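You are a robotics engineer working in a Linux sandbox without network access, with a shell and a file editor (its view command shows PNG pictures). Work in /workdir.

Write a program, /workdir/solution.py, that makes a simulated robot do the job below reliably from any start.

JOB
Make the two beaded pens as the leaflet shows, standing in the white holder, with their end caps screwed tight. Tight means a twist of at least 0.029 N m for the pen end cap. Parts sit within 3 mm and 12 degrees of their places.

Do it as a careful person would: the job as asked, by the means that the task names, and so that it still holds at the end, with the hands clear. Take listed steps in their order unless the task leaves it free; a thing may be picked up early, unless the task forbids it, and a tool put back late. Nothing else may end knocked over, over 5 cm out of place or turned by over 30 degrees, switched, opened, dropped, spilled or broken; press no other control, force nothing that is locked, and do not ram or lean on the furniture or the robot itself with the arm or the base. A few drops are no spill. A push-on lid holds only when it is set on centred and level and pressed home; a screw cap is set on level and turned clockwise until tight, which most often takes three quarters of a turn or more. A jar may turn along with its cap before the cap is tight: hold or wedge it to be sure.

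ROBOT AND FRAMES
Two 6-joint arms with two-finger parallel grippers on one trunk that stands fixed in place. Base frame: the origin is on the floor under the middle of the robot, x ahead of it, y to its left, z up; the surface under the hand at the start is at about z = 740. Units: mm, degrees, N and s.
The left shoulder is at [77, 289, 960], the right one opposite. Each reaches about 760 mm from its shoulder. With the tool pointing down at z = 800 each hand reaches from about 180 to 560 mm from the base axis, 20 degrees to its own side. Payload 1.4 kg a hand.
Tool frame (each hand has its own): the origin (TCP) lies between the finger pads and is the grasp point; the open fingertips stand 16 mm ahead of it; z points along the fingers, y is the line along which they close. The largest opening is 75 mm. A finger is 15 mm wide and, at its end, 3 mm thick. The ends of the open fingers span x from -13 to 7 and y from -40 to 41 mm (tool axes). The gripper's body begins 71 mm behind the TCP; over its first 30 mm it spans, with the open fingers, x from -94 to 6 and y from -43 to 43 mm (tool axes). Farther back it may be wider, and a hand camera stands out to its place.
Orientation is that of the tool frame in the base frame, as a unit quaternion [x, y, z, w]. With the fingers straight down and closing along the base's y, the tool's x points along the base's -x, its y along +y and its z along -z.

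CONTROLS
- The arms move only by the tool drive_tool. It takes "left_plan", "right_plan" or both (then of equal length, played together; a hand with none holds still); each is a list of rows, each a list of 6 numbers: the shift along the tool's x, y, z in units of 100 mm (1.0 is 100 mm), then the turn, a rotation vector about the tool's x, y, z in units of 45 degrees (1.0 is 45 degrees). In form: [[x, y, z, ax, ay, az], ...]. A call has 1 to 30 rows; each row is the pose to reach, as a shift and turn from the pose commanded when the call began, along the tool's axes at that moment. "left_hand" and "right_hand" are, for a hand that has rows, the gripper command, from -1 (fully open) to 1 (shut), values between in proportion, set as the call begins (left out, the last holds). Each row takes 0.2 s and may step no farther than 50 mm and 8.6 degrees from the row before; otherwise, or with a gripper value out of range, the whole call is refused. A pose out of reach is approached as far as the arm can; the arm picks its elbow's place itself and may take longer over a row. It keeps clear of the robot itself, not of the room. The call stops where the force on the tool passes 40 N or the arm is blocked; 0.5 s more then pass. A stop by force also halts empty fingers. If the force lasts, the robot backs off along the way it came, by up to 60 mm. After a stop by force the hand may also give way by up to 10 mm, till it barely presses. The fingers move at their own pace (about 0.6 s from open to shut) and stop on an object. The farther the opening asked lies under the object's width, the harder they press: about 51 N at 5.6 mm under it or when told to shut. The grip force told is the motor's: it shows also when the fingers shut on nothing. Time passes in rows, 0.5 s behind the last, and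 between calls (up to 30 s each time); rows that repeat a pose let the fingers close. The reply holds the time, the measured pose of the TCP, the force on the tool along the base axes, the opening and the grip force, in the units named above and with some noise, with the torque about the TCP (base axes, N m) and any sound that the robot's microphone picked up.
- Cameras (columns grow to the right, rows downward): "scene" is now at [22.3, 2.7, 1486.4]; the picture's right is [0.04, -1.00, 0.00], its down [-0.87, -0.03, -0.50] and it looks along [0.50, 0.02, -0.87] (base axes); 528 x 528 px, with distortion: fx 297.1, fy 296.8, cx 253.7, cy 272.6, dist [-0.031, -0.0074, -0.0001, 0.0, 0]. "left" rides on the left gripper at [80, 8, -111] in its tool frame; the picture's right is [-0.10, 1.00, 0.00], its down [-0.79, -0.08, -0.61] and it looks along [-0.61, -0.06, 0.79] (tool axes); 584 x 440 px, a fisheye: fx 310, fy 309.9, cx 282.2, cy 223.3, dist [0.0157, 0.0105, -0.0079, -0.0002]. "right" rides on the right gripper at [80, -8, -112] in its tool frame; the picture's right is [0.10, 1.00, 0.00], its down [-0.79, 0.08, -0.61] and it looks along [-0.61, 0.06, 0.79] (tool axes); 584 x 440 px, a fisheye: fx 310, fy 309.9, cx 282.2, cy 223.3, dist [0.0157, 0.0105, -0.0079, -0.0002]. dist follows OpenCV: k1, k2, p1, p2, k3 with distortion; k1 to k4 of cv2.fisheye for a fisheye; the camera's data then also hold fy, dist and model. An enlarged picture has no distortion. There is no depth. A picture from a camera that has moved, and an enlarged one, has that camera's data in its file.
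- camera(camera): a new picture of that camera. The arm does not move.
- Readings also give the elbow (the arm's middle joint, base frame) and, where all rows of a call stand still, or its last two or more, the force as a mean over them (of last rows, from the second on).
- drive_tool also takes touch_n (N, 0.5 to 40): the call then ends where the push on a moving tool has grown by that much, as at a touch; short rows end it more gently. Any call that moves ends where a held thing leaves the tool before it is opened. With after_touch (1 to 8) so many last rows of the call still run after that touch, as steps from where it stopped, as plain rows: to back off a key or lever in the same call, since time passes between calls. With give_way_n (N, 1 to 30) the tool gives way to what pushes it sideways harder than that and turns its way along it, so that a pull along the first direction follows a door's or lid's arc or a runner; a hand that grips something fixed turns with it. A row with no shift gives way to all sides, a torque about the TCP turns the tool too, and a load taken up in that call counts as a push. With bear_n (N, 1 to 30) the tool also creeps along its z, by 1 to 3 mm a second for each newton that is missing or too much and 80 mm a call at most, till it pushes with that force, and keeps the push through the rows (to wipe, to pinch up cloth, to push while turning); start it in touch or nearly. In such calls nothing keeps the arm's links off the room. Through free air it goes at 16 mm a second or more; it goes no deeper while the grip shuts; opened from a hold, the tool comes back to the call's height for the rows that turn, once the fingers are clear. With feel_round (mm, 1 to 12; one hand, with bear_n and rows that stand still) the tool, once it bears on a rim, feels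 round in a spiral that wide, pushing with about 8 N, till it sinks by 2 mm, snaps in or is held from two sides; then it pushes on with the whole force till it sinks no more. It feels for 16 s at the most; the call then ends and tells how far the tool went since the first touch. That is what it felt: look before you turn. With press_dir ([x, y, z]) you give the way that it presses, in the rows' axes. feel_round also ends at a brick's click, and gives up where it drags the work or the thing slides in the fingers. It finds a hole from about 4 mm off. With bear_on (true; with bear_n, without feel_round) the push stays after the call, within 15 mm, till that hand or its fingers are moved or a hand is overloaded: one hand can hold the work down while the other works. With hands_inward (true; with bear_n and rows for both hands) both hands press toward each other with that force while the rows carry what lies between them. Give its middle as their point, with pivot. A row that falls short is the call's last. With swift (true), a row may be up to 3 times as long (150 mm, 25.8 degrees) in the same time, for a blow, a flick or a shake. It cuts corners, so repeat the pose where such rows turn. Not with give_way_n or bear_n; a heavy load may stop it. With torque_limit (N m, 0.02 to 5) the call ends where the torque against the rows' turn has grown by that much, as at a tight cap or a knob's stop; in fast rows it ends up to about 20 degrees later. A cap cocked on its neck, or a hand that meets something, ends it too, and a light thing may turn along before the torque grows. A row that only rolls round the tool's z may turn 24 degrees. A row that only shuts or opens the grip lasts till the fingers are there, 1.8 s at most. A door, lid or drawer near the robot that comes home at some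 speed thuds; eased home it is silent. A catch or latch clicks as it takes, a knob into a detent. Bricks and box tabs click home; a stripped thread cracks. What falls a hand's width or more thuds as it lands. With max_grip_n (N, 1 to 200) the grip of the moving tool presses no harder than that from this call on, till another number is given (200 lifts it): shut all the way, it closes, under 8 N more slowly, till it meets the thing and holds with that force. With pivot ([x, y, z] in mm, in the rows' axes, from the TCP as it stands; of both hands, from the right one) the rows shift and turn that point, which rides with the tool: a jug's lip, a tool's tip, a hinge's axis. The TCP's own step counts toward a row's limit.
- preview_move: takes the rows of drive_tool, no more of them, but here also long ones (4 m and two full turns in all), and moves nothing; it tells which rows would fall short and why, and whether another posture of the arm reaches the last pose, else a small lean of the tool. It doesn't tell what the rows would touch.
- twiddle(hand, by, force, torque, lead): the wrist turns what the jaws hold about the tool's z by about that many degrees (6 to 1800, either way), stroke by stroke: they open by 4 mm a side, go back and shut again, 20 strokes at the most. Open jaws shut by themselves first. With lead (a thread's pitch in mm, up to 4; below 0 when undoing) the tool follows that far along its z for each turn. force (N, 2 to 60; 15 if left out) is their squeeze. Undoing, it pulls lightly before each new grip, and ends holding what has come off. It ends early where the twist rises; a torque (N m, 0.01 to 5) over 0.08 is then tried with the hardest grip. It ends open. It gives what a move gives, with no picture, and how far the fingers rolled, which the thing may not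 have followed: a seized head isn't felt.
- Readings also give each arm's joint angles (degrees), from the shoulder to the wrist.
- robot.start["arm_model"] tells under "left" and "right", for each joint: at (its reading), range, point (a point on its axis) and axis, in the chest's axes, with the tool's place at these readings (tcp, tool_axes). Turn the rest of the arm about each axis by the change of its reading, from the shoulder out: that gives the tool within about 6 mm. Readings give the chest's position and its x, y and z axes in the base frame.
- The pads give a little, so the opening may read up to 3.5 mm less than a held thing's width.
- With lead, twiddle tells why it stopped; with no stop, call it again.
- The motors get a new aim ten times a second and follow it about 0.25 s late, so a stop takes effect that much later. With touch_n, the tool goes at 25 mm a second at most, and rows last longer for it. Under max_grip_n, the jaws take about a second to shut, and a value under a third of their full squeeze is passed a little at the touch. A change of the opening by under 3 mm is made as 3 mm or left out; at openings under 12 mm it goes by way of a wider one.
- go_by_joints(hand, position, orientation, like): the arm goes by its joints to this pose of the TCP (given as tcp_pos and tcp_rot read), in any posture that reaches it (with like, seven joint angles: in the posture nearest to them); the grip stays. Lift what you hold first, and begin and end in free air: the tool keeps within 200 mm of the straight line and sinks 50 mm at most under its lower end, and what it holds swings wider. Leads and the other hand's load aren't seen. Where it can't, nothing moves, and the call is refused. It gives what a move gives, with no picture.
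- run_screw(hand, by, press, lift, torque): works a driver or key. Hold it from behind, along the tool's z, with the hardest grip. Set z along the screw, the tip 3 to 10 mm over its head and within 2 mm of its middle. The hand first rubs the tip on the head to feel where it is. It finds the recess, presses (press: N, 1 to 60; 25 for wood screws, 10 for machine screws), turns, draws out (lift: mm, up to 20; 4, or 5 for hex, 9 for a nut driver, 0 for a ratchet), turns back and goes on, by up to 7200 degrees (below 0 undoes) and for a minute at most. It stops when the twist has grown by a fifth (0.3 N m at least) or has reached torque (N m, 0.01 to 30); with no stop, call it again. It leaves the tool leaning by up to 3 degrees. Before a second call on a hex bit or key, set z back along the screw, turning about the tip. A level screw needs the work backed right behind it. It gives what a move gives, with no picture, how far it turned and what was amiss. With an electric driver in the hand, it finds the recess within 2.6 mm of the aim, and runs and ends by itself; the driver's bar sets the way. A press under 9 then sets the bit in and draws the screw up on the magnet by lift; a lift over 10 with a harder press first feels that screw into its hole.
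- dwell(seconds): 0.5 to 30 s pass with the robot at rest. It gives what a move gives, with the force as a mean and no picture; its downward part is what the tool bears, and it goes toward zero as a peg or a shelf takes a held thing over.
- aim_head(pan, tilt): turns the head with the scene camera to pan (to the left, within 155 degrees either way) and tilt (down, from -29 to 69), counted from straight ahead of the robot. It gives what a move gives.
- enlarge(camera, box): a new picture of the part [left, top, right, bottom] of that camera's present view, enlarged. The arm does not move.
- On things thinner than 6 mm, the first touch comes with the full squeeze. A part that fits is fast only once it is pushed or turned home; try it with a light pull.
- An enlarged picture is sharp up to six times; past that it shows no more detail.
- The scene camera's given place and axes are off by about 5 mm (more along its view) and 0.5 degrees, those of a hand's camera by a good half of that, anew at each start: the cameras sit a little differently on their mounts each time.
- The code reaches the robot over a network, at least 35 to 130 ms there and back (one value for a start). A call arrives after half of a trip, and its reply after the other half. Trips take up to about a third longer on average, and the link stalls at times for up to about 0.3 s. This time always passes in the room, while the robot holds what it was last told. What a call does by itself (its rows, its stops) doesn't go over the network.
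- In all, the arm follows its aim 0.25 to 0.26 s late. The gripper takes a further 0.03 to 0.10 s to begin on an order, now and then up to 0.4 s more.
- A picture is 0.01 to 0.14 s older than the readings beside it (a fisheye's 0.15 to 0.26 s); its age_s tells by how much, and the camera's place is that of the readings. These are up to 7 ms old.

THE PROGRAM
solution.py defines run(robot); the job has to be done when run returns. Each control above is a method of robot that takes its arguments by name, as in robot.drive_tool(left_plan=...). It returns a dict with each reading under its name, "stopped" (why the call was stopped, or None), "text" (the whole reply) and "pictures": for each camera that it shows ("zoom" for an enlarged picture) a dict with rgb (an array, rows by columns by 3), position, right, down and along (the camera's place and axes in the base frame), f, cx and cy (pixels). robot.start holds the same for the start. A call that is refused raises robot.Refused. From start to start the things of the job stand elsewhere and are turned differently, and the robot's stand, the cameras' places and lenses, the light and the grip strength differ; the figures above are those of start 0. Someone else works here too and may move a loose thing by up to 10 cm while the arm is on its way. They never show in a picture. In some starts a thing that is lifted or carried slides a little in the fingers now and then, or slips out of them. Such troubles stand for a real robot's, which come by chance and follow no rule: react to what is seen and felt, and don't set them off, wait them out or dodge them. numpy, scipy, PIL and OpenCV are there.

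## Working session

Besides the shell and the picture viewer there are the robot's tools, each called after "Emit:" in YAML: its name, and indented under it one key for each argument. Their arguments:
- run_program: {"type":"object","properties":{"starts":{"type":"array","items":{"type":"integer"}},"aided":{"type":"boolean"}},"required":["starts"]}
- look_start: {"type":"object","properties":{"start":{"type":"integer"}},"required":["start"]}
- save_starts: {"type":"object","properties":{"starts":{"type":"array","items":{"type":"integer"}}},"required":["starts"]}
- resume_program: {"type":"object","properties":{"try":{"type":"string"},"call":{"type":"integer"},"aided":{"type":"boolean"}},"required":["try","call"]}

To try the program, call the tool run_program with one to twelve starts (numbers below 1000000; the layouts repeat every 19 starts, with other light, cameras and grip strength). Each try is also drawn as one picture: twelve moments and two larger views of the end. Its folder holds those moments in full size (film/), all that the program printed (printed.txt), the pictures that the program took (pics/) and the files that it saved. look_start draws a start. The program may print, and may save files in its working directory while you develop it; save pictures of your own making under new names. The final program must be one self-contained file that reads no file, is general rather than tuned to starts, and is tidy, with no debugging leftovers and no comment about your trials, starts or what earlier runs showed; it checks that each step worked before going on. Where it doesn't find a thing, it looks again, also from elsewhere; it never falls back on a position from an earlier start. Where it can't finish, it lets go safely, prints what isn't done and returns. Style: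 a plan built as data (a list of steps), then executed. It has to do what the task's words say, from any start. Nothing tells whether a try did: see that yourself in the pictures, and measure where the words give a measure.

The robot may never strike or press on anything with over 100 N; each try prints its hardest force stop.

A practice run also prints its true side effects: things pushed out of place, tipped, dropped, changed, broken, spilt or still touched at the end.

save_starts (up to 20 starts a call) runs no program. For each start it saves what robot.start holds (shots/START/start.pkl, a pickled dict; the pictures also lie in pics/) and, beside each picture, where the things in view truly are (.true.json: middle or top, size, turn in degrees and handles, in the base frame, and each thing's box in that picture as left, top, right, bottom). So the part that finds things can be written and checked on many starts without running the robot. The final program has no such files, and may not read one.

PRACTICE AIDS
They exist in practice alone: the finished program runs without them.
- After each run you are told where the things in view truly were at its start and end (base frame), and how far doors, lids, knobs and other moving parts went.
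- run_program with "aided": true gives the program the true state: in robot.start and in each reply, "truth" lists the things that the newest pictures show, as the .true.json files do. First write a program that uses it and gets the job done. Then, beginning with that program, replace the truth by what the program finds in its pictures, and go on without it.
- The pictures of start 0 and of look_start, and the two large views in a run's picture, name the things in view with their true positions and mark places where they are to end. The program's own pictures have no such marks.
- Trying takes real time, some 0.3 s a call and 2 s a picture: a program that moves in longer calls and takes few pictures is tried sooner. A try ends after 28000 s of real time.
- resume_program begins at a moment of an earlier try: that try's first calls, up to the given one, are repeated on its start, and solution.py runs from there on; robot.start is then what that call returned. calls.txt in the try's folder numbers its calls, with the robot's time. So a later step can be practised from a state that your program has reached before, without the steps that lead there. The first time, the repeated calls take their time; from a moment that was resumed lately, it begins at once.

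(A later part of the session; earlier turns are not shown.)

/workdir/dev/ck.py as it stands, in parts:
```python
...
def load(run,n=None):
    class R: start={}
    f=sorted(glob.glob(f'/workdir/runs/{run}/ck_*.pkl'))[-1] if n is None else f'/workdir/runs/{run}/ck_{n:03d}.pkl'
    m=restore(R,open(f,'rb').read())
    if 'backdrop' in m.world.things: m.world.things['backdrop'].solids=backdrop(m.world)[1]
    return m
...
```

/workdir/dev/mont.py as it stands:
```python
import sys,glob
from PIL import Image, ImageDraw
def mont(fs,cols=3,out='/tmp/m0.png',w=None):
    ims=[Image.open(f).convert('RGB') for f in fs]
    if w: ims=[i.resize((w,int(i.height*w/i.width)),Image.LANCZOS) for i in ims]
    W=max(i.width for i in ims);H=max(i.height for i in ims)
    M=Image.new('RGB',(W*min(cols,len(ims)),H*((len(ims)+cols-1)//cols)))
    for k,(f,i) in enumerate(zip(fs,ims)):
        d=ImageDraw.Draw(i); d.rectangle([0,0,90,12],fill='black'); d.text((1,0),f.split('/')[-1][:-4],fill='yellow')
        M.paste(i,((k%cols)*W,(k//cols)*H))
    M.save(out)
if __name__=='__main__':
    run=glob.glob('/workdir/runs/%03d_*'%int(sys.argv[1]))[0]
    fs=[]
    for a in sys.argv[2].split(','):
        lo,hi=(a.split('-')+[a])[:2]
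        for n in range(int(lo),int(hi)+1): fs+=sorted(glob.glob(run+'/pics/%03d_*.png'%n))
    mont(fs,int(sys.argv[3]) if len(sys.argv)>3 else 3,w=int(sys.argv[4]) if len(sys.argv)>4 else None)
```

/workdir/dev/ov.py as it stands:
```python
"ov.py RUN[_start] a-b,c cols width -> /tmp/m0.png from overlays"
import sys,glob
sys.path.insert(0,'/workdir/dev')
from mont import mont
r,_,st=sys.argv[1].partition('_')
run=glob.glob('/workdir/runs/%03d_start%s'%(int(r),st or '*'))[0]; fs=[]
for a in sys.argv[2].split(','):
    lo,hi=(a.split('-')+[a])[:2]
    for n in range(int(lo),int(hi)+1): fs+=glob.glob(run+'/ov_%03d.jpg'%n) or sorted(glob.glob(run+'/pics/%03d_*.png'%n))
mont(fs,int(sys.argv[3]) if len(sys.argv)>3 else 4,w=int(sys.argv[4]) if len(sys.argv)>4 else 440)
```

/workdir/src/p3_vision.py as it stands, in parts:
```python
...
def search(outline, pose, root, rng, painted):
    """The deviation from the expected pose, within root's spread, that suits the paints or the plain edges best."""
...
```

```bash
cd /workdir; cat > /tmp/a.py <<'E'
import re,glob,pickle,numpy as np
for d in sorted(glob.glob('runs/025_start*')):
    L=open(d+'/log.txt').read().split('\n'); R=pickle.load(open(d+'/rec.pkl','rb'))
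    print(d)
    cur=None; out=[]
    for l in L:
        m=re.match(r'\s*(\d+)\s+([\d.]+) (.*)',l)
        if not m: continue
        n,t,x=int(m[1]),float(m[2]),m[3]
        if x.startswith('== thread'):
            if out: print('   ',cur,' '.join(out))
            cur=x[10:23]+' t=%d'%t; out=[]
        if x.startswith('WATCHED'):
            v=np.array(re.search(r'\[(.*?)\]',x)[1].split(),float); out.append('(%.1f|%.1f)'%(np.hypot(*v[:2]),v[2]))
        if x.startswith('TROUBLE'):
            out.append('T')
            if 'cap' in (cur or ''):
                T=[r for r in R[:n+1] if r[2].get('truth')][-1][2]['truth']
                out.append(str([(t['name'][-3:],t['foot_top_z'],t['tilt']) for t in T if t['centre'][2]>800 and t['name'] in('pen end cap','beadable pen')]))
                print('   ',cur,' '.join(out)); break
E
python3 /tmp/a.py
```

```text
runs/025_start76
    white round p t=64 (3.9|17.0) (1.0|4.4) (0.6|-5.5)
    beige faceted t=102 (3.5|15.0) (1.2|2.2) (1.2|3.9) (1.1|3.9) (1.7|-7.2)
    yellow flower t=149 (2.1|17.7) (1.5|3.4) (1.5|4.5) (0.6|3.8) (0.3|-4.6)
    pink round pi t=192 (3.1|15.2) (0.3|5.1) (0.7|-8.0)
    left cap pink t=225 (3.4|16.5) (1.6|4.5) (1.5|4.5) (1.3|4.6) T [('pen', [746.0, 898.0], 1), ('cap', [893.0, 907.0], 1)]
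runs/025_start77
    white round p t=70 (0.5|15.8) (0.6|2.6) (0.8|-6.9)
    beige faceted t=113 (5.0|16.7) (1.2|4.2) (0.9|2.0) (0.6|-5.2)
    yellow flower t=154 (4.5|16.7) (1.6|2.2) (0.5|2.3) (0.5|-5.5)
    pink round pi t=199 (4.0|15.6) (0.9|6.4) (0.6|-6.2)
    left cap pink t=241 (2.3|14.9) (0.3|6.8) T [('pen', [746.0, 898.0], 1), ('cap', [893.0, 907.0], 1)]
runs/025_start79
    white round p t=65 (2.0|17.0) (1.2|2.3) (0.7|2.1) (1.0|-3.8)
    beige faceted t=106 (2.8|12.8) (1.1|2.4) (0.2|3.6) (0.8|-8.7)
    yellow flower t=147 (0.8|15.7) (0.4|2.4) (1.3|-4.0)
    pink round pi t=188 (3.1|14.9) (0.9|7.2) (1.1|-7.7)
    left cap pink t=229 (3.6|14.9) (0.5|3.6) T [('pen', [746.0, 899.0], 0), ('cap', [894.0, 907.0], 1)]
runs/025_start80
    white round p t=79 (5.6|16.9) (0.6|2.1) (0.6|-7.4)
    beige faceted t=119 (5.8|14.9) (0.1|2.6) (0.7|-5.9)
    yellow flower t=161 (3.7|18.3) (1.6|1.0) (0.7|4.7) (0.3|-6.4)
    pink round pi t=210 (3.2|16.0) (2.4|8.0) (1.1|3.0) (0.9|3.4) T
    pink round pi t=266 (4.0|16.9) (1.1|4.2) (1.1|4.2) (0.3|5.8) (0.8|-3.1)
    left cap pink t=295 (3.8|15.1) (0.9|2.2) T [('pen', [746.0, 898.0], 1), ('cap', [893.0, 907.0], 1)]
runs/025_start81
    white round p t=65 (2.7|14.0) (1.1|3.2) (0.1|3.1) (4.4|-6.4) (4.9|4.7) (2.3|6.0) (3.6|4.3) (0.9|5.4) (1.3|-4.4)
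    beige faceted t=117 (0.7|13.1) (0.9|2.1) (0.5|-4.6)
    yellow flower t=155 (2.3|14.0) (0.1|4.5) (0.1|-6.5)
    pink round pi t=191 (1.8|15.5) (1.0|1.5) T
    pink round pi t=236 (6.0|18.1) (1.2|2.2) (0.7|2.0) T
    pink round pi t=269 (6.0|18.5) (0.6|2.5) (0.6|-5.9)
    left cap pink t=291 (4.0|14.6) (0.5|3.1) T [('pen', [746.0, 898.0], 1), ('cap', [893.0, 907.0], 1)]
runs/025_start82
    white round p t=75 (3.4|12.8) (0.9|5.6) (0.7|-5.6)
    beige faceted t=115 (5.1|18.6) (0.7|4.3) (1.4|-5.6)
    yellow flower t=152 (1.5|14.5) (1.2|4.5) (0.8|2.8) (0.4|-5.2)
    pink round pi t=200 (0.8|17.1) (0.7|5.9) T
    pink round pi t=249 (0.4|19.0) (0.8|6.5) T
    pink round pi t=280 (1.3|20.9) (1.6|3.8) (0.4|10.2) (1.3|5.9) T
    pink round pi t=326 (3.8|19.1) (2.0|1.9) (0.8|2.6) (1.2|-4.7)
    left cap pink t=352 (3.1|9.9) (0.4|5.1) T [('pen', [746.0, 898.0], 1), ('cap', [893.0, 907.0], 1)]
runs/025_start83
    white round p t=71 (4.7|18.4) (1.4|3.9) (1.1|6.9) (1.1|4.9) (0.6|-3.9)
    beige faceted t=116 (2.2|13.4) (1.4|4.9) (2.1|0.7) (0.8|5.7) (1.3|-7.0)
    yellow flower t=166 (2.3|16.7) (1.6|4.7) (1.5|3.9) (1.1|3.9) (0.8|-3.6)
    pink round pi t=202 (1.4|15.4) (2.5|0.8) (1.4|5.1) (0.9|4.7) (0.3|-7.1)
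    left cap pink t=248 (3.2|18.5) (0.5|5.0) T [('pen', [746.0, 898.0], 1), ('cap', [893.0, 907.0], 1)]
runs/025_start85
    white round p t=67 (2.2|16.5) (0.9|6.0) (0.5|-5.7)
    beige faceted t=109 (0.9|15.1) (1.9|1.6) (0.6|6.3) (0.5|-3.8)
    yellow flower t=154 (0.7|18.3) (1.1|4.2) (1.9|5.5) (1.6|3.5) (0.5|-3.8)
    pink round pi t=194 (4.6|15.9) (0.9|5.5) T
    pink round pi t=239 (2.7|18.1) (1.1|3.0) (0.6|4.6) (0.8|-5.8)
    left cap pink t=262 (2.4|18.2) (1.1|3.0) (0.6|4.9) T [('pen', [746.0, 898.0], 1), ('cap', [897.0, 912.0], 3)]
runs/025_start86
runs/025_start87
    white round p t=71 (5.0|17.1) (1.0|6.3) (0.9|-3.7)
    beige faceted t=110 (2.0|16.2) (0.9|2.4) (0.8|-8.0)
    yellow flower t=146 (2.5|15.7) (2.4|1.6) (1.1|4.7) (1.2|4.2) (0.6|-5.1)
    pink round pi t=199 (2.2|17.0) (1.0|6.9) (1.3|5.1) (0.9|6.0) (1.8|0.5) (1.6|11.1) (1.0|3.4) (1.0|3.4) (0.7|3.4) (0.5|-6.3)
    left cap pink t=259 (1.8|14.2) (0.7|1.9) T [('pen', [746.0, 898.0], 2), ('cap', [894.0, 908.0], 1)]
runs/025_start90
    white round p t=63 (2.6|14.8) (0.6|6.5) (0.8|-4.7)
    beige faceted t=100 (2.0|11.1) (0.6|3.4) (0.4|-5.1)
    yellow flower t=133 (0.7|18.1) (0.7|3.5) (0.6|-4.5)
    pink round pi t=179 (2.5|14.4) (0.5|3.5) (0.5|-5.9)
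    left cap pink t=218 (3.7|17.9) (0.6|4.5) T [('pen', [746.0, 898.0], 1), ('cap', [893.0, 907.0], 1)]
runs/025_start94
    white round p t=69 (3.6|17.9) (0.8|5.8) (0.7|-5.1)
    beige faceted t=107 (2.1|12.8) (2.2|4.2) (2.2|5.0) (1.2|4.2) (0.6|0.3) (0.8|4.2) (2.2|-2.6) (2.5|3.0) (1.8|1.8) (1.8|-8.9)
    yellow flower t=182 (1.1|18.1) (1.2|4.8) (0.7|3.6) (0.6|-5.3)
    pink round pi t=226 (1.7|13.8) (1.4|4.0) (0.9|8.4) (3.4|1.9) (2.7|0.2) (2.8|11.7) (0.7|6.2) (1.8|0.1) (1.5|12.1) (0.7|3.4) (1.0|5.4) T
    pink round pi t=315 (3.6|13.3) (1.6|3.7) (2.1|6.0) (1.5|2.6) (1.8|-0.1) (0.9|7.5) (0.9|7.1) (1.7|-6.1)
    left cap pink t=359 (2.8|20.4) (1.8|3.5) (1.1|2.6) (1.3|2.1) T [('pen', [746.0, 898.0], 1), ('cap', [893.0, 907.0], 1)]
```

```bash
cd /workdir; awk '/== stand_pen/{f=1} f' runs/025_start86/log.txt | head -100 | cut -c1-200
```

```text
 20   28.8 == stand_pen pink pen
 20   28.8 == take_pen pink pen
 20   28.8 == park left
 21   33.4 play left 15  at [ 357.7  341.2 1067.4] err [ 0.68 -0.41 -2.58] 0.7 F [-0.2, -0.3, -0.4] w 75.1 0.0  
 22   34.4 play right 1 {'max_grip_n': 200, 'right_hand': 0.41} at [ 357.9 -339.  1070. ] err [1.16 0.2  0.23] 0.1 F [0.5, 0.5, 0.2] w 21.4 0.1  
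 23   39.5 play right 22  at [387.5 -54.4 811.8] err [-0.09 -2.42  0.74] 0.4 F [0.1, 0.2, 0.0] w 21.4 0.0  
 24   39.5    fit right right OK 0.70 [ 1.25 -0.13 -0.09 -0.13 -0.05 -0.06]
 24   39.5    fit right rest OK 0.85 [-3.23 -1.16  0.59 -0.89 -0.35  0.12]
 25   39.5    fit right pink pen OK 0.99 [ 0.28  0.26  0.35  0.03 -0.22 -0.  ]
 26   42.0 play right 6  at [383.2 -37.4 780.7] err [2.66 0.33 4.09] 0.9 F [-0.4, 0.3, 0.3] w 21.4 0.0  
 27   43.4 play right 4  at [379.3 -36.6 773. ] err [1.97 0.83 3.2 ] 0.8 F [0.5, 0.0, 1.0] w 21.4 0.2  
 28   43.4    fit right pink pen OK 0.89 [-0.23  0.15 -1.34 -0.04  0.36  0.03]
 28   43.4 == seize right pink pen
 29   46.2 play right 3 {'max_grip_n': 25, 'right_hand': 1.0} at [378.1 -37.8 772.7] err [1.27 0.53 2.5 ] 0.3 F [-0.6, -1.2, 0.0] w 1.4 27.3  
 30   48.2 play right 7  at [376.2 -38.1 802.9] err [-1.89 -0.71 -4.99] 0.5 F [-1.6, -0.4, 0.0] w 0.0 40.3 stopped in row 7 (right hand): the held thing left the tool; the commanded pose is now the me
 30   48.2 TROUBLE the pink pen slipped out
 30   48.2 == recover pink pen
 30   48.2 == land pink pen holder
 30   48.2 == disengage
 31   49.1 play left 1  at [ 356.7  341.4 1066.2] err [ 0.  -1.2 -0.9] 0.1 F [-1.5, -0.3, -2.4] w 75.1 0.0  
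 32   49.9 play right 1  at [376.6 -38.8 802.9] err [ 0.3 -0.2  0. ] 0.1 F [0.1, 0.9, -0.9] w 0.0 39.6  
 32   49.9 == find_furniture
 32   49.9 == park left
 32   49.9 == park right
 33   55.0 play right 22  at [ 356.1 -342.4 1065.2] err [-0.46 -0.77 -4.3 ] 0.8 F [0.4, -0.2, -0.5] w 0.0 40.3  
 36   56.2 == find left board
 37   56.2    fit scene left board OK 0.91 [ 2.11  2.88 -0.12 -0.09  0.04  0.06]
 37   56.2 == find right board
 38   56.2    fit scene right board OK 0.91 [-0.17  0.49  0.07  0.02 -0.11 -0.17]
 38   56.2 == find rest
 39   56.2    fit scene rest OK 0.56 [ 1.4   3.28 -0.79  0.1   0.05 -0.48]
 39   56.2 == find holder
 40   56.2    fit scene holder OK 1.00 [ 1.02 -0.23  0.65 -0.02  0.02  0.05]
 40   56.2 == stand_pen pink pen
 40   56.2 == take_pen pink pen
 40   56.2 == retrieve pink pen
 40   56.2 == park right
 40   56.2 == park left
 41   56.2    refined scene pink pen 2 0.31 [364.35  39.19 754.32] axis [ 0.26 -0.96 -0.05]
 41   56.2    refined scene pink pen 2 0.33 [363.79  39.14 755.43] axis [ 0.27 -0.96 -0.06]
 41   56.2    refined scene pink pen 2 0.06 [367.98  27.13 753.11] axis [ 0.24 -0.97 -0.  ]
 41   56.2    refined scene pink pen 2 0.11 [360.3   55.76 754.32] axis [ 0.25 -0.97 -0.02]
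 41   56.2    refined scene pink pen 2 -0.07 [371.32  11.9  754.12] axis [ 0.23 -0.97  0.01]
 41   56.2    refined scene pink pen 2 -0.05 [357.18  64.12 756.41] axis [ 0.3  -0.95 -0.13]
 41   56.2    refined scene pink pen 2 -0.24 [387.01   1.58 756.45] axis [ 0.85 -0.53  0.01]
 41   56.2    refined scene pink pen 2 -0.10 [354.4   80.02 754.3 ] axis [ 0.23 -0.97  0.03]
 41   56.2    refined scene pink pen 2 -0.09 [370.03  -6.16 753.16] axis [-0.22  0.98 -0.04]
 41   56.2    refined scene pink pen 2 0.03 [362.47  56.15 749.72] axis [ 0.22 -0.97  0.03]
 41   56.2 == examine pink pen
 41   56.2 == park right
 42   64.7 play left 15  at [354.3  38.6 865.8] err [-0.04  0.76  1.16] 0.4 F [-0.9, 0.5, 0.6] w 75.1 0.1  
 43   64.7    fit left left OK 0.80 [ 0.01  0.01 -0.05  0.03  0.04 -0.  ]
 43   64.7    fit left rest OK 0.71 [ 1.22 -1.99 -0.64 -0.01 -1.25  0.22]
 44   64.7    refined left pink pen 2 0.20 [362.79  35.48 755.64] axis [ 0.22 -0.98  0.02]
 45   69.5 play left 16  at [363.6  78.4 853.6] err [-0.55 -0.91 -2.01] 0.3 F [0.8, -0.6, -0.2] w 75.1 0.0  
 46   69.5    fit left left OK 0.76 [-0.05  0.04  0.2  -0.01  0.04 -0.03]
 46   69.5    fit left rest OK 0.74 [ 3.13 -0.87  1.19 -1.23 -1.16  0.44]
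 47   69.5    refined left pink pen 2 0.48 [358.32  36.85 759.47] axis [ 0.23 -0.97 -0.04]
 49   77.1 play left 27  at [334.9  26.2 865.9] err [ 0.38 -0.01  0.19] 0.7 F [1.5, -1.6, 0.3] w 75.1 0.0  
 50   77.1    fit left left OK 0.82 [-0.    0.01 -0.02  0.04  0.06 -0.01]
 50   77.1    fit left rest OK 0.66 [-1.92  2.24 -0.92 -0.38  0.41  0.17]
 51   77.1    refined left pink pen 2 0.58 [361.17  37.47 763.18] axis [ 0.38 -0.91 -0.19]
 52   81.3 play left 13  at [324.4  59.5 862.4] err [-0.63 -0.84 -1.32] 0.6 F [0.1, -0.5, 0.1] w 75.1 0.0  
 53   81.3    fit left left OK 0.73 [ 0.02  0.03 -0.13  0.05  0.01  0.03]
 53   81.3    fit left rest OK 0.77 [ 1.56  2.1   0.37 -0.08 -0.97  0.06]
 54   81.3    refined left pink pen 2 0.53 [363.06  35.51 764.3 ] axis [ 0.34 -0.92 -0.21]
 54   81.3 == park left
 55   86.1 play left 14  at [ 357.6  343.  1069.3] err [-0.01  0.08 -0.67] 0.6 F [0.6, 0.8, 0.2] w 75.1 0.1  
 56   87.1 play right 1 {'max_grip_n': 200, 'right_hand': 0.41} at [ 356.5 -342.5 1067.1] err [-0.12 -0.44 -1.21] 0.3 F [2.0, 0.7, -0.4] w 22.1 0.1  
 57   92.0 play right 21  at [386.8 -28.8 804.5] err [ 0.87 -1.78  3.52] 0.2 F [1.2, 0.8, 0.2] w 22.1 0.0  
 58   92.0    fit right right OK 0.66 [ 0.69 -0.09 -0.31 -0.13 -0.04 -0.06]
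 58   92.0    fit right pink pen OK 0.85 [ 5.1   1.56 -4.07  5.49  2.2   0.07]
 59   92.0    fit right pink pen OK 0.74 [ 3.31  0.03  0.46  0.08 -2.21 -0.08]
 60   94.8 play right 8  at [376.5 -12.9 769.7] err [ 3.85 -0.1   8.88] 0.8 F [0.3, -0.5, 3.5] w 22.1 0.4  
 61   96.5 play right 5  at [376.3  -8.5 769.1] err [ 7.83  3.75 19.63] 2.4 F [-0.6, -1.9, 4.8] w 22.1 0.4  
 61   96.5 TROUBLE the right arm is held up
 61   96.5 == recover pink pen
 61   96.5 == disengage
 62   97.3 play left 1  at [ 358.9  342.7 1070.3] err [0.  0.6 0. ] 0.1 F [-0.3, -0.8, -1.1] w 75.1 0.1  
 63   98.5 play right 3  at [376.   -8.8 770.9] err [-0.3 -0.4  1.9] 0.3 F [-0.9, -0.2, 0.1] w 22.1 0.0  
 64   99.6 play right 1 {'max_grip_n': 200, 'right_hand': 0.31} at [377.3  -8.1 770.6] err [1.  0.3 1.7] 0.5 F [1.1, -0.6, 0.5] w 25.8 0.0  
 65  101.0 play right 4  at [376.6 -23.9 806.3] err [-2.79  0.49 -4.02] 0.4 F [-2.2, -0.9, 0.6] w 25.8 0.1  
 65  101.0 == find_furniture
 65  101.0 == park left
 65  101.0 == park right
 66  105.9 play right 21  at [ 356.7 -341.5 1067.4] err [-0.5   0.22 -2.27] 0.4 F [-0.7, 0.3, -0.6] w 25.8 0.0  
 69  107.2 == find left board
 70  107.2    fit scene left board OK 0.90 [-0.05  0.08 -0.09 -0.09  0.03  0.02]
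 70  107.2 == find right board
 71  107.2    fit scene right board OK 0.92 [ 0.04 -0.    0.02  0.01 -0.1  -0.03]
 71  107.2 == find rest
 72  107.2    fit scene rest OK 0.59 [-0.16  0.14 -0.74  0.1   0.06 -0.45]
 72  107.2 == find holder
 73  107.2    fit scene holder OK 1.00 [-0.01 -0.44  0.58 -0.01  0.01  0.01]
 73  107.2 == inspect pink pen
 73  107.2 == park right
 74  118.4 play left 18  at [350.7  23.4 833. ] err [-0.59  1.94  0.9 ] 0.4 F [-2.4, 0.8, 0.8] w 75.1 0.0  
 75  118.4    fit left left OK 0.82 [ 0.01 -0.01  0.    0.03  0.04 -0.01]
 76  118.4    fit left pink pen FAIL 0.56 [ 0.17  0.08 -0.23 -1.81 -2.52  0.19]
 77  125.5 play left 13  at [345.    3.5 833.2] err [ 0.33 -0.19  1.2 ] 0.5 F [-0.7, 1.0, 0.5] w 75.1 0.2  
```

```bash
cd /workdir; python3 dev/ov.py 025_start86 44-59 4 400; cat dev/t9.py | head -60; cat dev/drops.py | head -40; cat dev/ck.py
```

```text
exec(open('/workdir/dev/t8.py').read().split("if __name__")[0])
AX=unit(np.random.default_rng(0).standard_normal((3000,3))); ims=[]
for k in map(int,sys.argv[1:]):
    d=D[k]; name=d['name']; c=np.array(d['truth']['centre']); t0=time.time()
    W=prep(d,d['ck']).world; v=V(d,d['ck']+3,'scene'); setview(W,v)
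    P=list(itertools.islice(loose_places(W,v,name),8 if name in PARTS and PARTS[name].solids[0].paint=='metal' else 2))
    S=[refined(W,v,name,[(0,p) for p in resting_poses(name,pl,120)])[0] for pl in P]
    e=[np.linalg.norm(p[:3,3]-c) for s,p in S]; lim=50 if 'pen' in name else 22
    line='%d %-14s '%(k,name)+' '.join('%.2f%s'%(s,'*'*int(x<lim)) for (s,p),x in zip(S,e))
    good=[g for g,x in zip(S,e) if x<lim]
    if not good: print(line); continue
    best=max(good,key=lambda g:g[0])[1]
    pl=[p for p,g in zip(P,S) if g[1] is best][0]; G=refined(W,v,name,[(0,p) for p in resting_poses(name,pl if name not in PARTS else best,30)]); ev=0
    for j,n in enumerate(d['views']):
        W=prep(d,n).world; cam=camof(d,n+1); v0=V(d,n+1,cam); setview(W,v0); W.fit(v0,cam)
        for f in FURNITURE:
            if np.linalg.norm((W.point(f)-c)[:2])<130: W.fit(v0,f,whole=True)
        v=V(d,n+2,cam); setview(W,v); s0=G[0][0]; G=refined(W,v,name,G)[:14]; line+=' | %.2f'%(G[0][0]-s0); pose=G[0][1]
        if name.endswith('round'):
            ev=ev+bore_evidence(W,v,pose[:3,3]); a=bore_axis(ev); pose=frame(pose[:3,3],aligning(UP,a*np.sign(a[2]))); line+=' ev %.2f'%ev.max()
        W.put(name,None,pose@frame(-bulk(name)),np.zeros(6)); im=overlay(W,v,[name]); q=v.pixels(carry(inverse(W.pose(cam+' camera')),np.array(W.point(name,[(0,0,0),(0,0,PARTS[name].height if name in PARTS else 152)]))))
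        cv2.line(im,tuple(q[0].astype(int)),tuple(q[1].astype(int)),(0,255,255),1); cv2.circle(im,tuple(q[1].astype(int)),4,(0,255,255),1)
        h=im.shape[0]//2; mid=q.mean(0).astype(int); r=130 if name in PARTS else h-1; mid=np.clip(mid,r,np.array(im.shape[1::-1])-r); im=im[mid[1]-r:mid[1]+r,mid[0]-r:mid[0]+r]
        cv2.imwrite('/tmp/d_%02d_%d.png'%(k,j),cv2.resize(im,(260,260),interpolation=cv2.INTER_AREA)[:,:,::-1])
    print(line,'tilt %.0f true %d'%(np.degrees(np.arccos(pose[2,2])),d['truth']['tilt']),'dz %.1f'%(W.point(name,(PARTS[name].height/2 if name in PARTS else 76)*UP)[2]-c[2]),'%.0fs'%(time.time()-t0),flush=True)
"index of the drop experiment"
import pickle,glob,re,ast,numpy as np
def drops(num=24):
    out=[]
    for run in sorted(glob.glob('/workdir/runs/%03d_*'%num)):
        R=pickle.load(open(run+'/rec.pkl','rb')); cur=None
        for l in open(run+'/log.txt'):
            m=re.match(r' *(\d+) +[\d.]+ (DROP|CHECKPOINT dropped|CHECKPOINT view|NEW) (.*)',l)
            if not m: continue
            n=int(m[1])
            if m[2]=='DROP': cur=dict(run=run.split('/')[-1],name=' '.join(m[3].split()[:2]),at=np.array(m[3][m[3].index('[')+1:-1].split(),float),views=[]); out.append(cur)
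            elif m[2]=='CHECKPOINT dropped': cur['ck']=n
            elif m[2]=='CHECKPOINT view': cur['views'].append(n)
            else:
                kind='pen' if 'pen' in cur['name'] else 'cap' if 'cap' in cur['name'] else cur['name'].split()[1]
                c=[t for t in ast.literal_eval(m[3]) if (t['name'].split()[-1]==kind or t['name'].split()[0]==kind) and not(t['centre'][2] in(769,774) and t['tilt']==0)]
                cur['truth']=c[0] if c else None; cur['first']=ast.literal_eval(m[3])[0]['centre']; cur['aimed']=bool(c) and cur['first']==c[0]['centre']
    return out
if __name__=='__main__':
    for k,d in enumerate(drops()): print(k,d['run'],d['name'],d.get('ck'),d['views'],d.get('aimed'),d.get('truth') and (d['truth']['centre'],d['truth']['tilt'],d['truth']['yaw']))
import functools
@functools.cache
def picfiles(run):
    R=pickle.load(open(f'/workdir/runs/{run}/rec.pkl','rb')); fs=[f for f in sorted(glob.glob(f'/workdir/runs/{run}/pics/*.png')) if '/000_' not in f]
    ns=[n for n,r in enumerate(R) if n and r[0] in('camera','enlarge')]
    assert len(ns)==len(fs),(len(ns),len(fs)); return dict(zip(ns,fs))
"offline: load(run,n) -> Maker restored from a checkpoint"
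import os,sys,glob,json
os.makedirs('/tmp/fake',exist_ok=True); os.chdir('/tmp/fake')
for f in sorted(glob.glob('/workdir/src/p*.py')): exec(compile(open(f).read().replace('\ndef run(robot):','\ndef real_run(robot):'),f,'exec'),globals())
exec(open('/workdir/dev/hook.py').read()); STATE['draw']=False
_o=open('/workdir/dev/off.py').read(); exec(_o[_o.index('def loadpic'):_o.index('def overlay')]); exec(_o[_o.index('def sheet'):_o.index('_reg=')])
def load(run,n=None):
    class R: start={}
    f=sorted(glob.glob(f'/workdir/runs/{run}/ck_*.pkl'))[-1] if n is None else f'/workdir/runs/{run}/ck_{n:03d}.pkl'
    m=restore(R,open(f,'rb').read())
    if 'backdrop' in m.world.things: m.world.things['backdrop'].solids=backdrop(m.world)[1]
    return m
def pic(run,n,cam):
    return View(cam,loadpic(sorted(glob.glob(f'/workdir/runs/{run}/pics/*.png'))[n] if n<0 else glob.glob(f'/workdir/runs/{run}/pics/{n:03d}_*.png')[0]))
def wire(W,v,names,im=None):
    im=(v.rgb**.5*255).astype(np.uint8).copy() if im is None else im; cam=v.camera+' camera'
    for n in names:
        pose=inverse(W.pose(cam))@W.pose(n)
        for s in W.solids(n):
            rim,_=s.rim(inverse(pose)[:3,3],1.5)
            for q in v.pixels(carry(pose,rim)):
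                if np.abs(q).max()<3000: cv2.circle(im,tuple(int(round(a*16)) for a in q),12,(255,0,0),-1,cv2.LINE_AA,4)
    return imTraceback (most recent call last):
  File "/workdir/dev/ov.py", line 6, in <module>
    run=glob.glob('/workdir/runs/%03d_start%s'%(int(r),st or '*'))[0]; fs=[]
        ~~~~~~~~~~~~~~~~~~~~~~~~~~~~~~~~~~~~~~~~~~~~~~~~~~~~~~~~~~^^^
IndexError: list index out of range
```

View /tmp/m0.png

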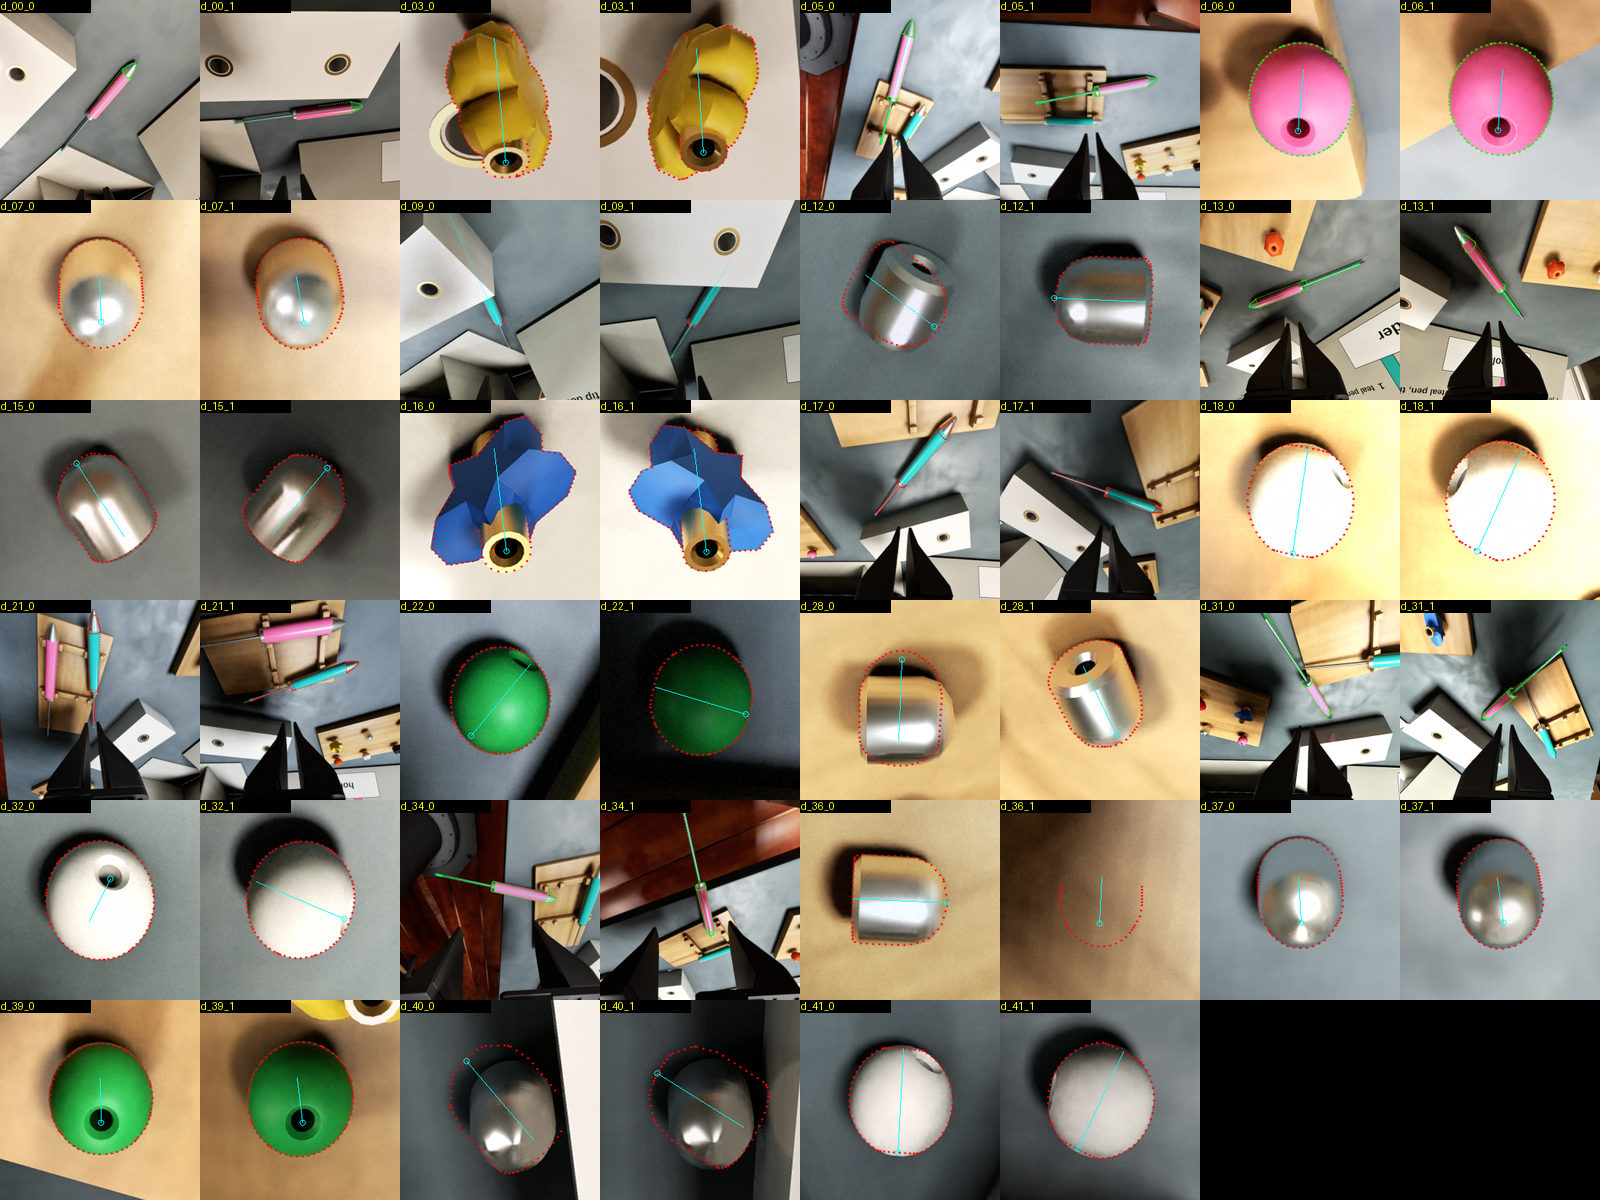

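```bash
cd /workdir; python3 dev/ov.py 25_86 44-59 4 400
```

```text
(no output)
```

View /tmp/m0.png

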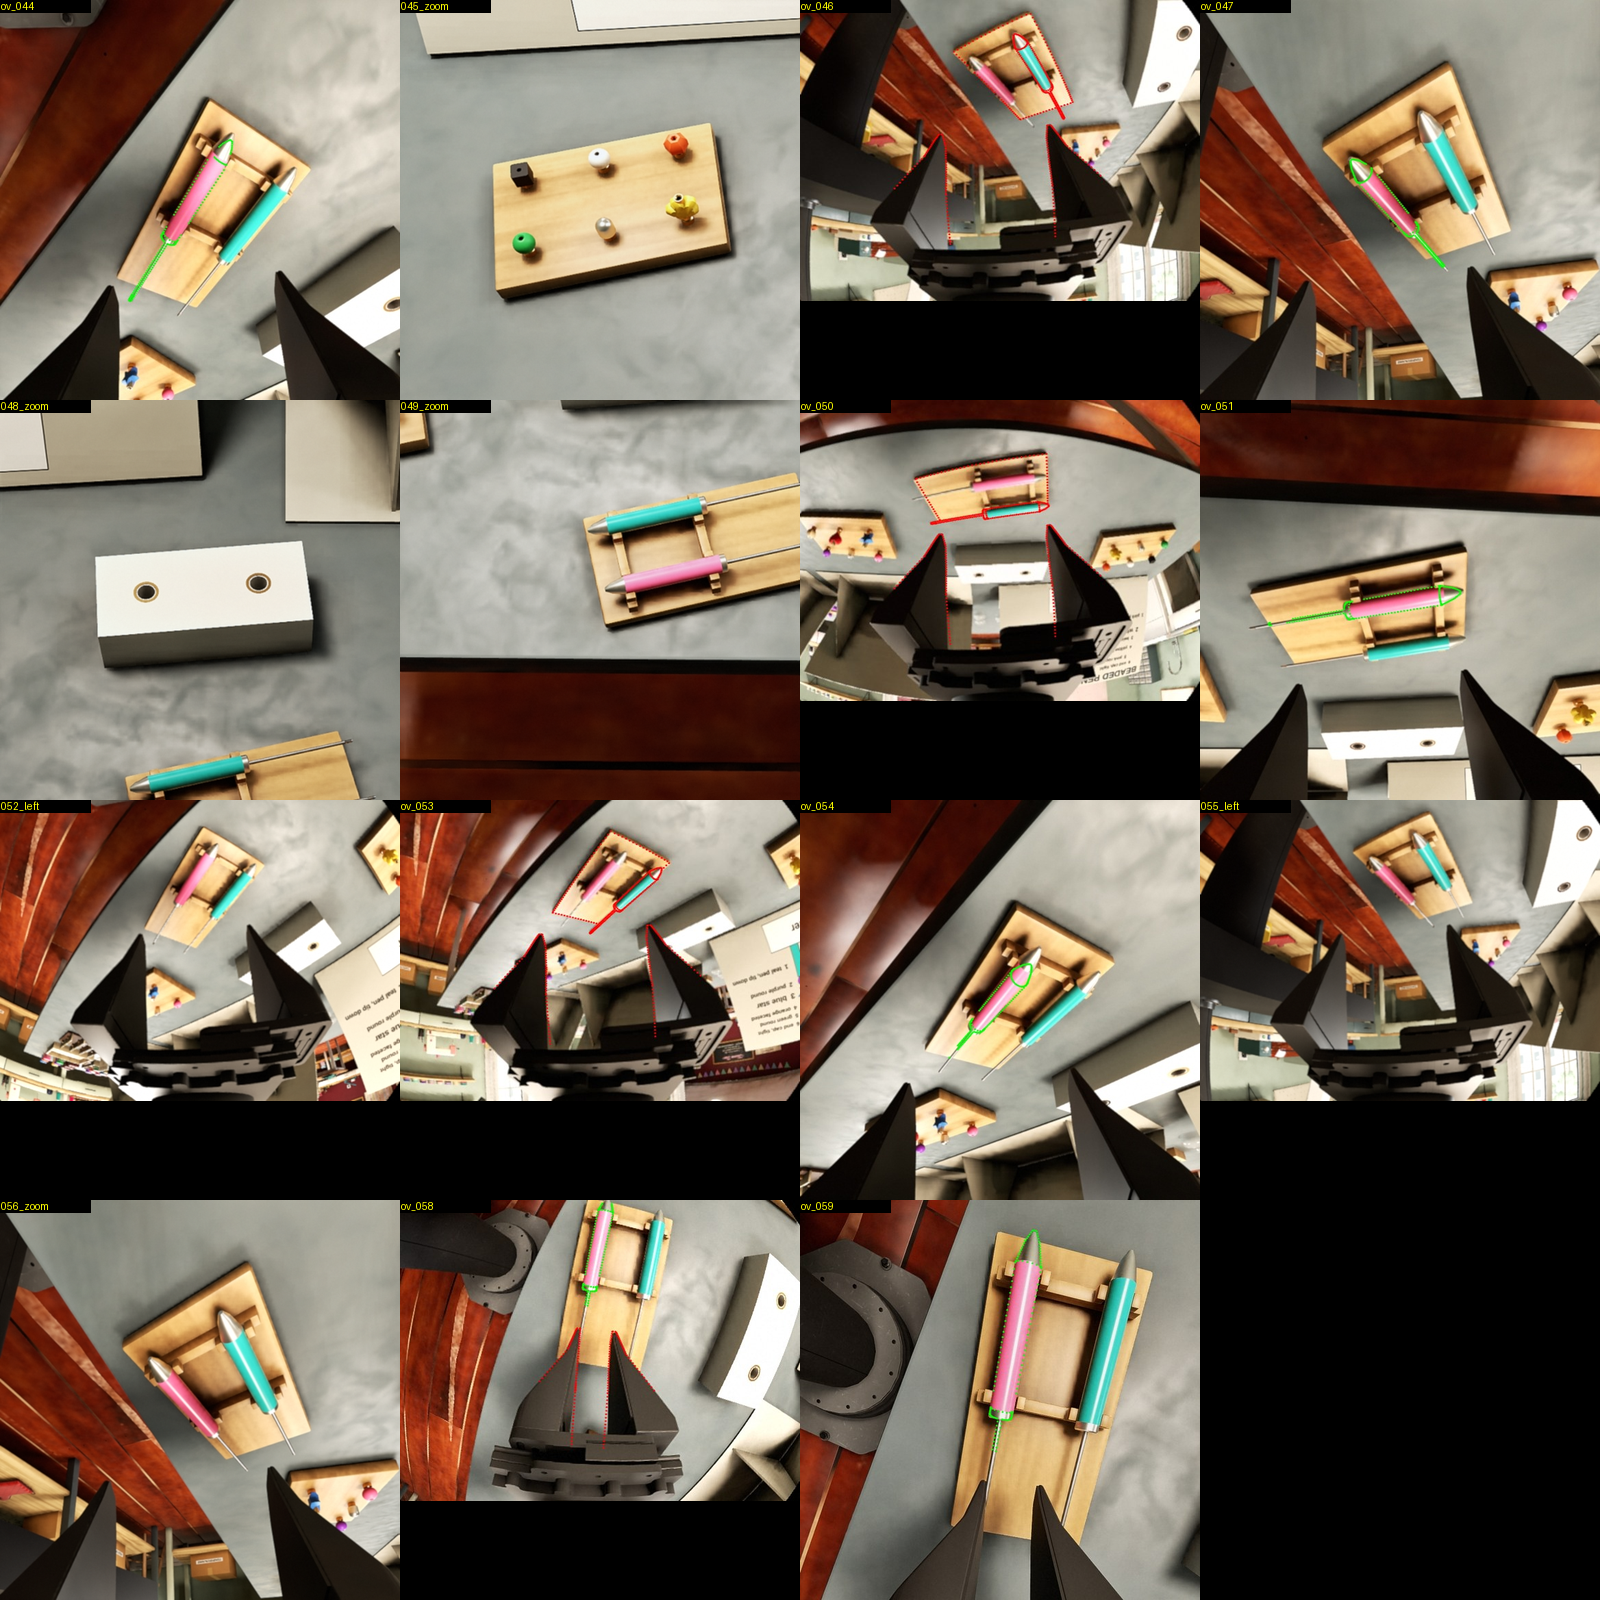

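```bash
cd /workdir; awk '/== thread left cap/{f=1} f' runs/025_start85/log.txt | awk '/== enter/{f=1} f' | grep -v "held left" | head -34 | cut -c1-180; echo; grep -h "^ *[0-9]* *[0-9.]* play" runs/025_start*/log.txt | wc -l; python3 - <<'E'
import re,glob,numpy as np
for d in sorted(glob.glob('/workdir/runs/025_start*')):
    step=None; mx={}
    for l in open(d+'/log.txt'):
        if 'TROUBLE' in l: break
        if '== ' in l:
            s=l.split('== ')[1].strip()
            if s.split()[0] in('stand_pen','enter','bring','take_part'): step=s[:18]
        m=re.search(r'err \[(.*?)\]',l)
        if m and step: mx[step]=max(mx.get(step,0),np.linalg.norm(np.array(m[1].split(),float)))
    print(d[-2:],{k:round(v) for k,v in mx.items() if k[:5] in('stand','enter')})
E
```

```text
230  287.7 == enter left left cap pink pen
231  290.0 play left 6  at [458.3  96.6 922.9] err [1.09 0.1  2.64] 0.3 F [0.8, 0.1, 0.1] w 10.6 16.0  
232  291.1 play left 3  at [456.   97.7 917.8] err [0.57 0.78 0.58] 0.2 F [0.0, 0.2, 0.8] w 10.6 15.6  
233  291.1    fit right pink pen OK 1.00 [ 0.23  0.02  0.77 -0.    0.03  0.02]
233  291.1    fit right left cap OK 0.90 [ 0.03 -0.18  0.41 -0.15  0.32  0.02]
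234  291.1    fit left pink pen OK 1.00 [ 0.01  0.03  0.01  0.05 -0.04 -0.  ]
234  291.1    fit left left cap OK 0.97 [ 0.38  0.01 -0.01  0.09  0.39 -0.  ]
234  291.1 WATCHED [-0.94  0.47  2.98] lean 1.2
235  292.6 play left 2  at [456.1  97.9 918. ] err [-0.27  1.45 -0.94] 0.2 F [-0.2, 0.3, 0.7] w 10.6 15.8  
236  293.5 play left 2  at [456.9  97.1 920.1] err [ 0.06  1.63 -0.55] 0.2 F [-0.6, 0.4, -0.4] w 10.6 15.6  
237  293.5    fit right pink pen OK 0.96 [-0.02  0.02  0.05  0.01  0.03 -0.  ]
237  293.5    fit right left cap OK 0.95 [ 0.21 -0.19  0.1  -0.03 -0.02  0.01]
238  293.5    fit left pink pen OK 0.93 [ 0.3   0.05  0.35  0.05  0.02 -0.02]
238  293.5    fit left left cap OK 0.87 [-0.09  0.01 -0.06  0.03  0.04  0.01]
238  293.5 WATCHED [ 0.47 -0.44  4.93] lean 0.9
239  295.6 play left 5  at [459.7  94.4 915.4] err [ 2.76 -0.97  4.05] 0.8 F [1.9, -0.9, 1.5] w 10.6 15.3  
240  296.9 play left 4  at [461.5  93.6 915.2] err [ 7.92 -4.31  9.68] 2.2 F [0.2, -0.9, 3.0] w 10.6 15.5  
241  298.3 play left 4  at [460.6  95.3 914.9] err [12.62 -6.22 15.11] 3.5 F [1.2, -1.5, 3.0] w 10.6 15.8  
241  298.3 TROUBLE the left arm is held up
241  298.3 == recover left cap pink pen
241  298.3 == disengage
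242  299.7 play left 3  at [461.8  93.9 916.2] err [ 1.1 -1.3  1.4] 0.3 F [3.3, -1.7, 0.8] w 10.6 16.0  
243  300.4 play right 1  at [416.   22.4 951.8] err [0.4 0.  0.5] 0.2 F [-0.5, -0.7, -0.4] w 32.0 0.1  
244  302.4 play left 7  at [461.6  95.  950. ] err [ 0.7  0.  -4.8] 0.4 F [-0.6, -1.2, -0.9] w 10.6 15.3  
244  302.4 == find_furniture
244  302.4 == park left
245  305.4 play left 12  at [ 358.2  340.6 1067.6] err [ 0.89 -1.15 -2.36] 0.6 F [0.0, -0.4, -0.6] w 10.6 16.2  
245  305.4 == park right
246  309.8 play right 19  at [ 359.3 -340.4 1070.1] err [ 1.77  1.62 -0.48] 0.5 F [0.4, 0.5, 0.2] w 32.0 0.1  
249  310.9 == find left board
250  310.9    fit scene left board OK 0.94 [ 0.56  3.48 -0.5  -0.09 -0.03 -0.59]
250  310.9 == find right board
251  310.9    fit scene right board OK 0.94 [ 0.03 -0.32  0.34 -0.06 -0.15 -0.06]
251  310.9 == find rest

2362
76 {'stand_pen pink pen': 9, 'enter left white r': 4, 'enter right beige ': 7, 'enter left yellow ': 4, 'enter right pink r': 3, 'enter left left ca': 6}
77 {'stand_pen pink pen': 5, 'enter left white r': 6, 'enter right beige ': 7, 'enter left yellow ': 4, 'enter right pink r': 8, 'enter left left ca': 6}
79 {'stand_pen pink pen': 5, 'enter left white r': 4, 'enter right beige ': 4, 'enter left yellow ': 4, 'enter right pink r': 5, 'enter left left ca': 4}
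80 {'stand_pen pink pen': 6, 'enter left white r': 5, 'enter right beige ': 6, 'enter left yellow ': 5, 'enter right pink r': 7}
81 {'stand_pen pink pen': 7, 'enter left white r': 6, 'enter right beige ': 5, 'enter left yellow ': 3, 'enter right pink r': 2}
82 {'stand_pen pink pen': 4, 'enter left white r': 5, 'enter right beige ': 5, 'enter left yellow ': 5, 'enter right pink r': 4}
83 {'stand_pen pink pen': 5, 'enter left white r': 4, 'enter right beige ': 6, 'enter left yellow ': 4, 'enter right pink r': 5, 'enter left left ca': 3}
85 {'stand_pen pink pen': 5, 'enter left white r': 4, 'enter right beige ': 5, 'enter left yellow ': 3, 'enter right pink r': 7}
86 {'stand_pen pink pen': 5}
87 {'stand_pen pink pen': 9, 'enter left white r': 5, 'enter right beige ': 3, 'enter left yellow ': 4, 'enter right pink r': 16, 'enter left left ca': 4}
90 {'stand_pen pink pen': 5, 'enter left white r': 3, 'enter right beige ': 5, 'enter left yellow ': 4, 'enter right pink r': 6, 'enter left left ca': 3}
94 {'stand_pen pink pen': 5, 'enter left white r': 5, 'enter right beige ': 9, 'enter left yellow ': 4, 'enter right pink r': 14}
```

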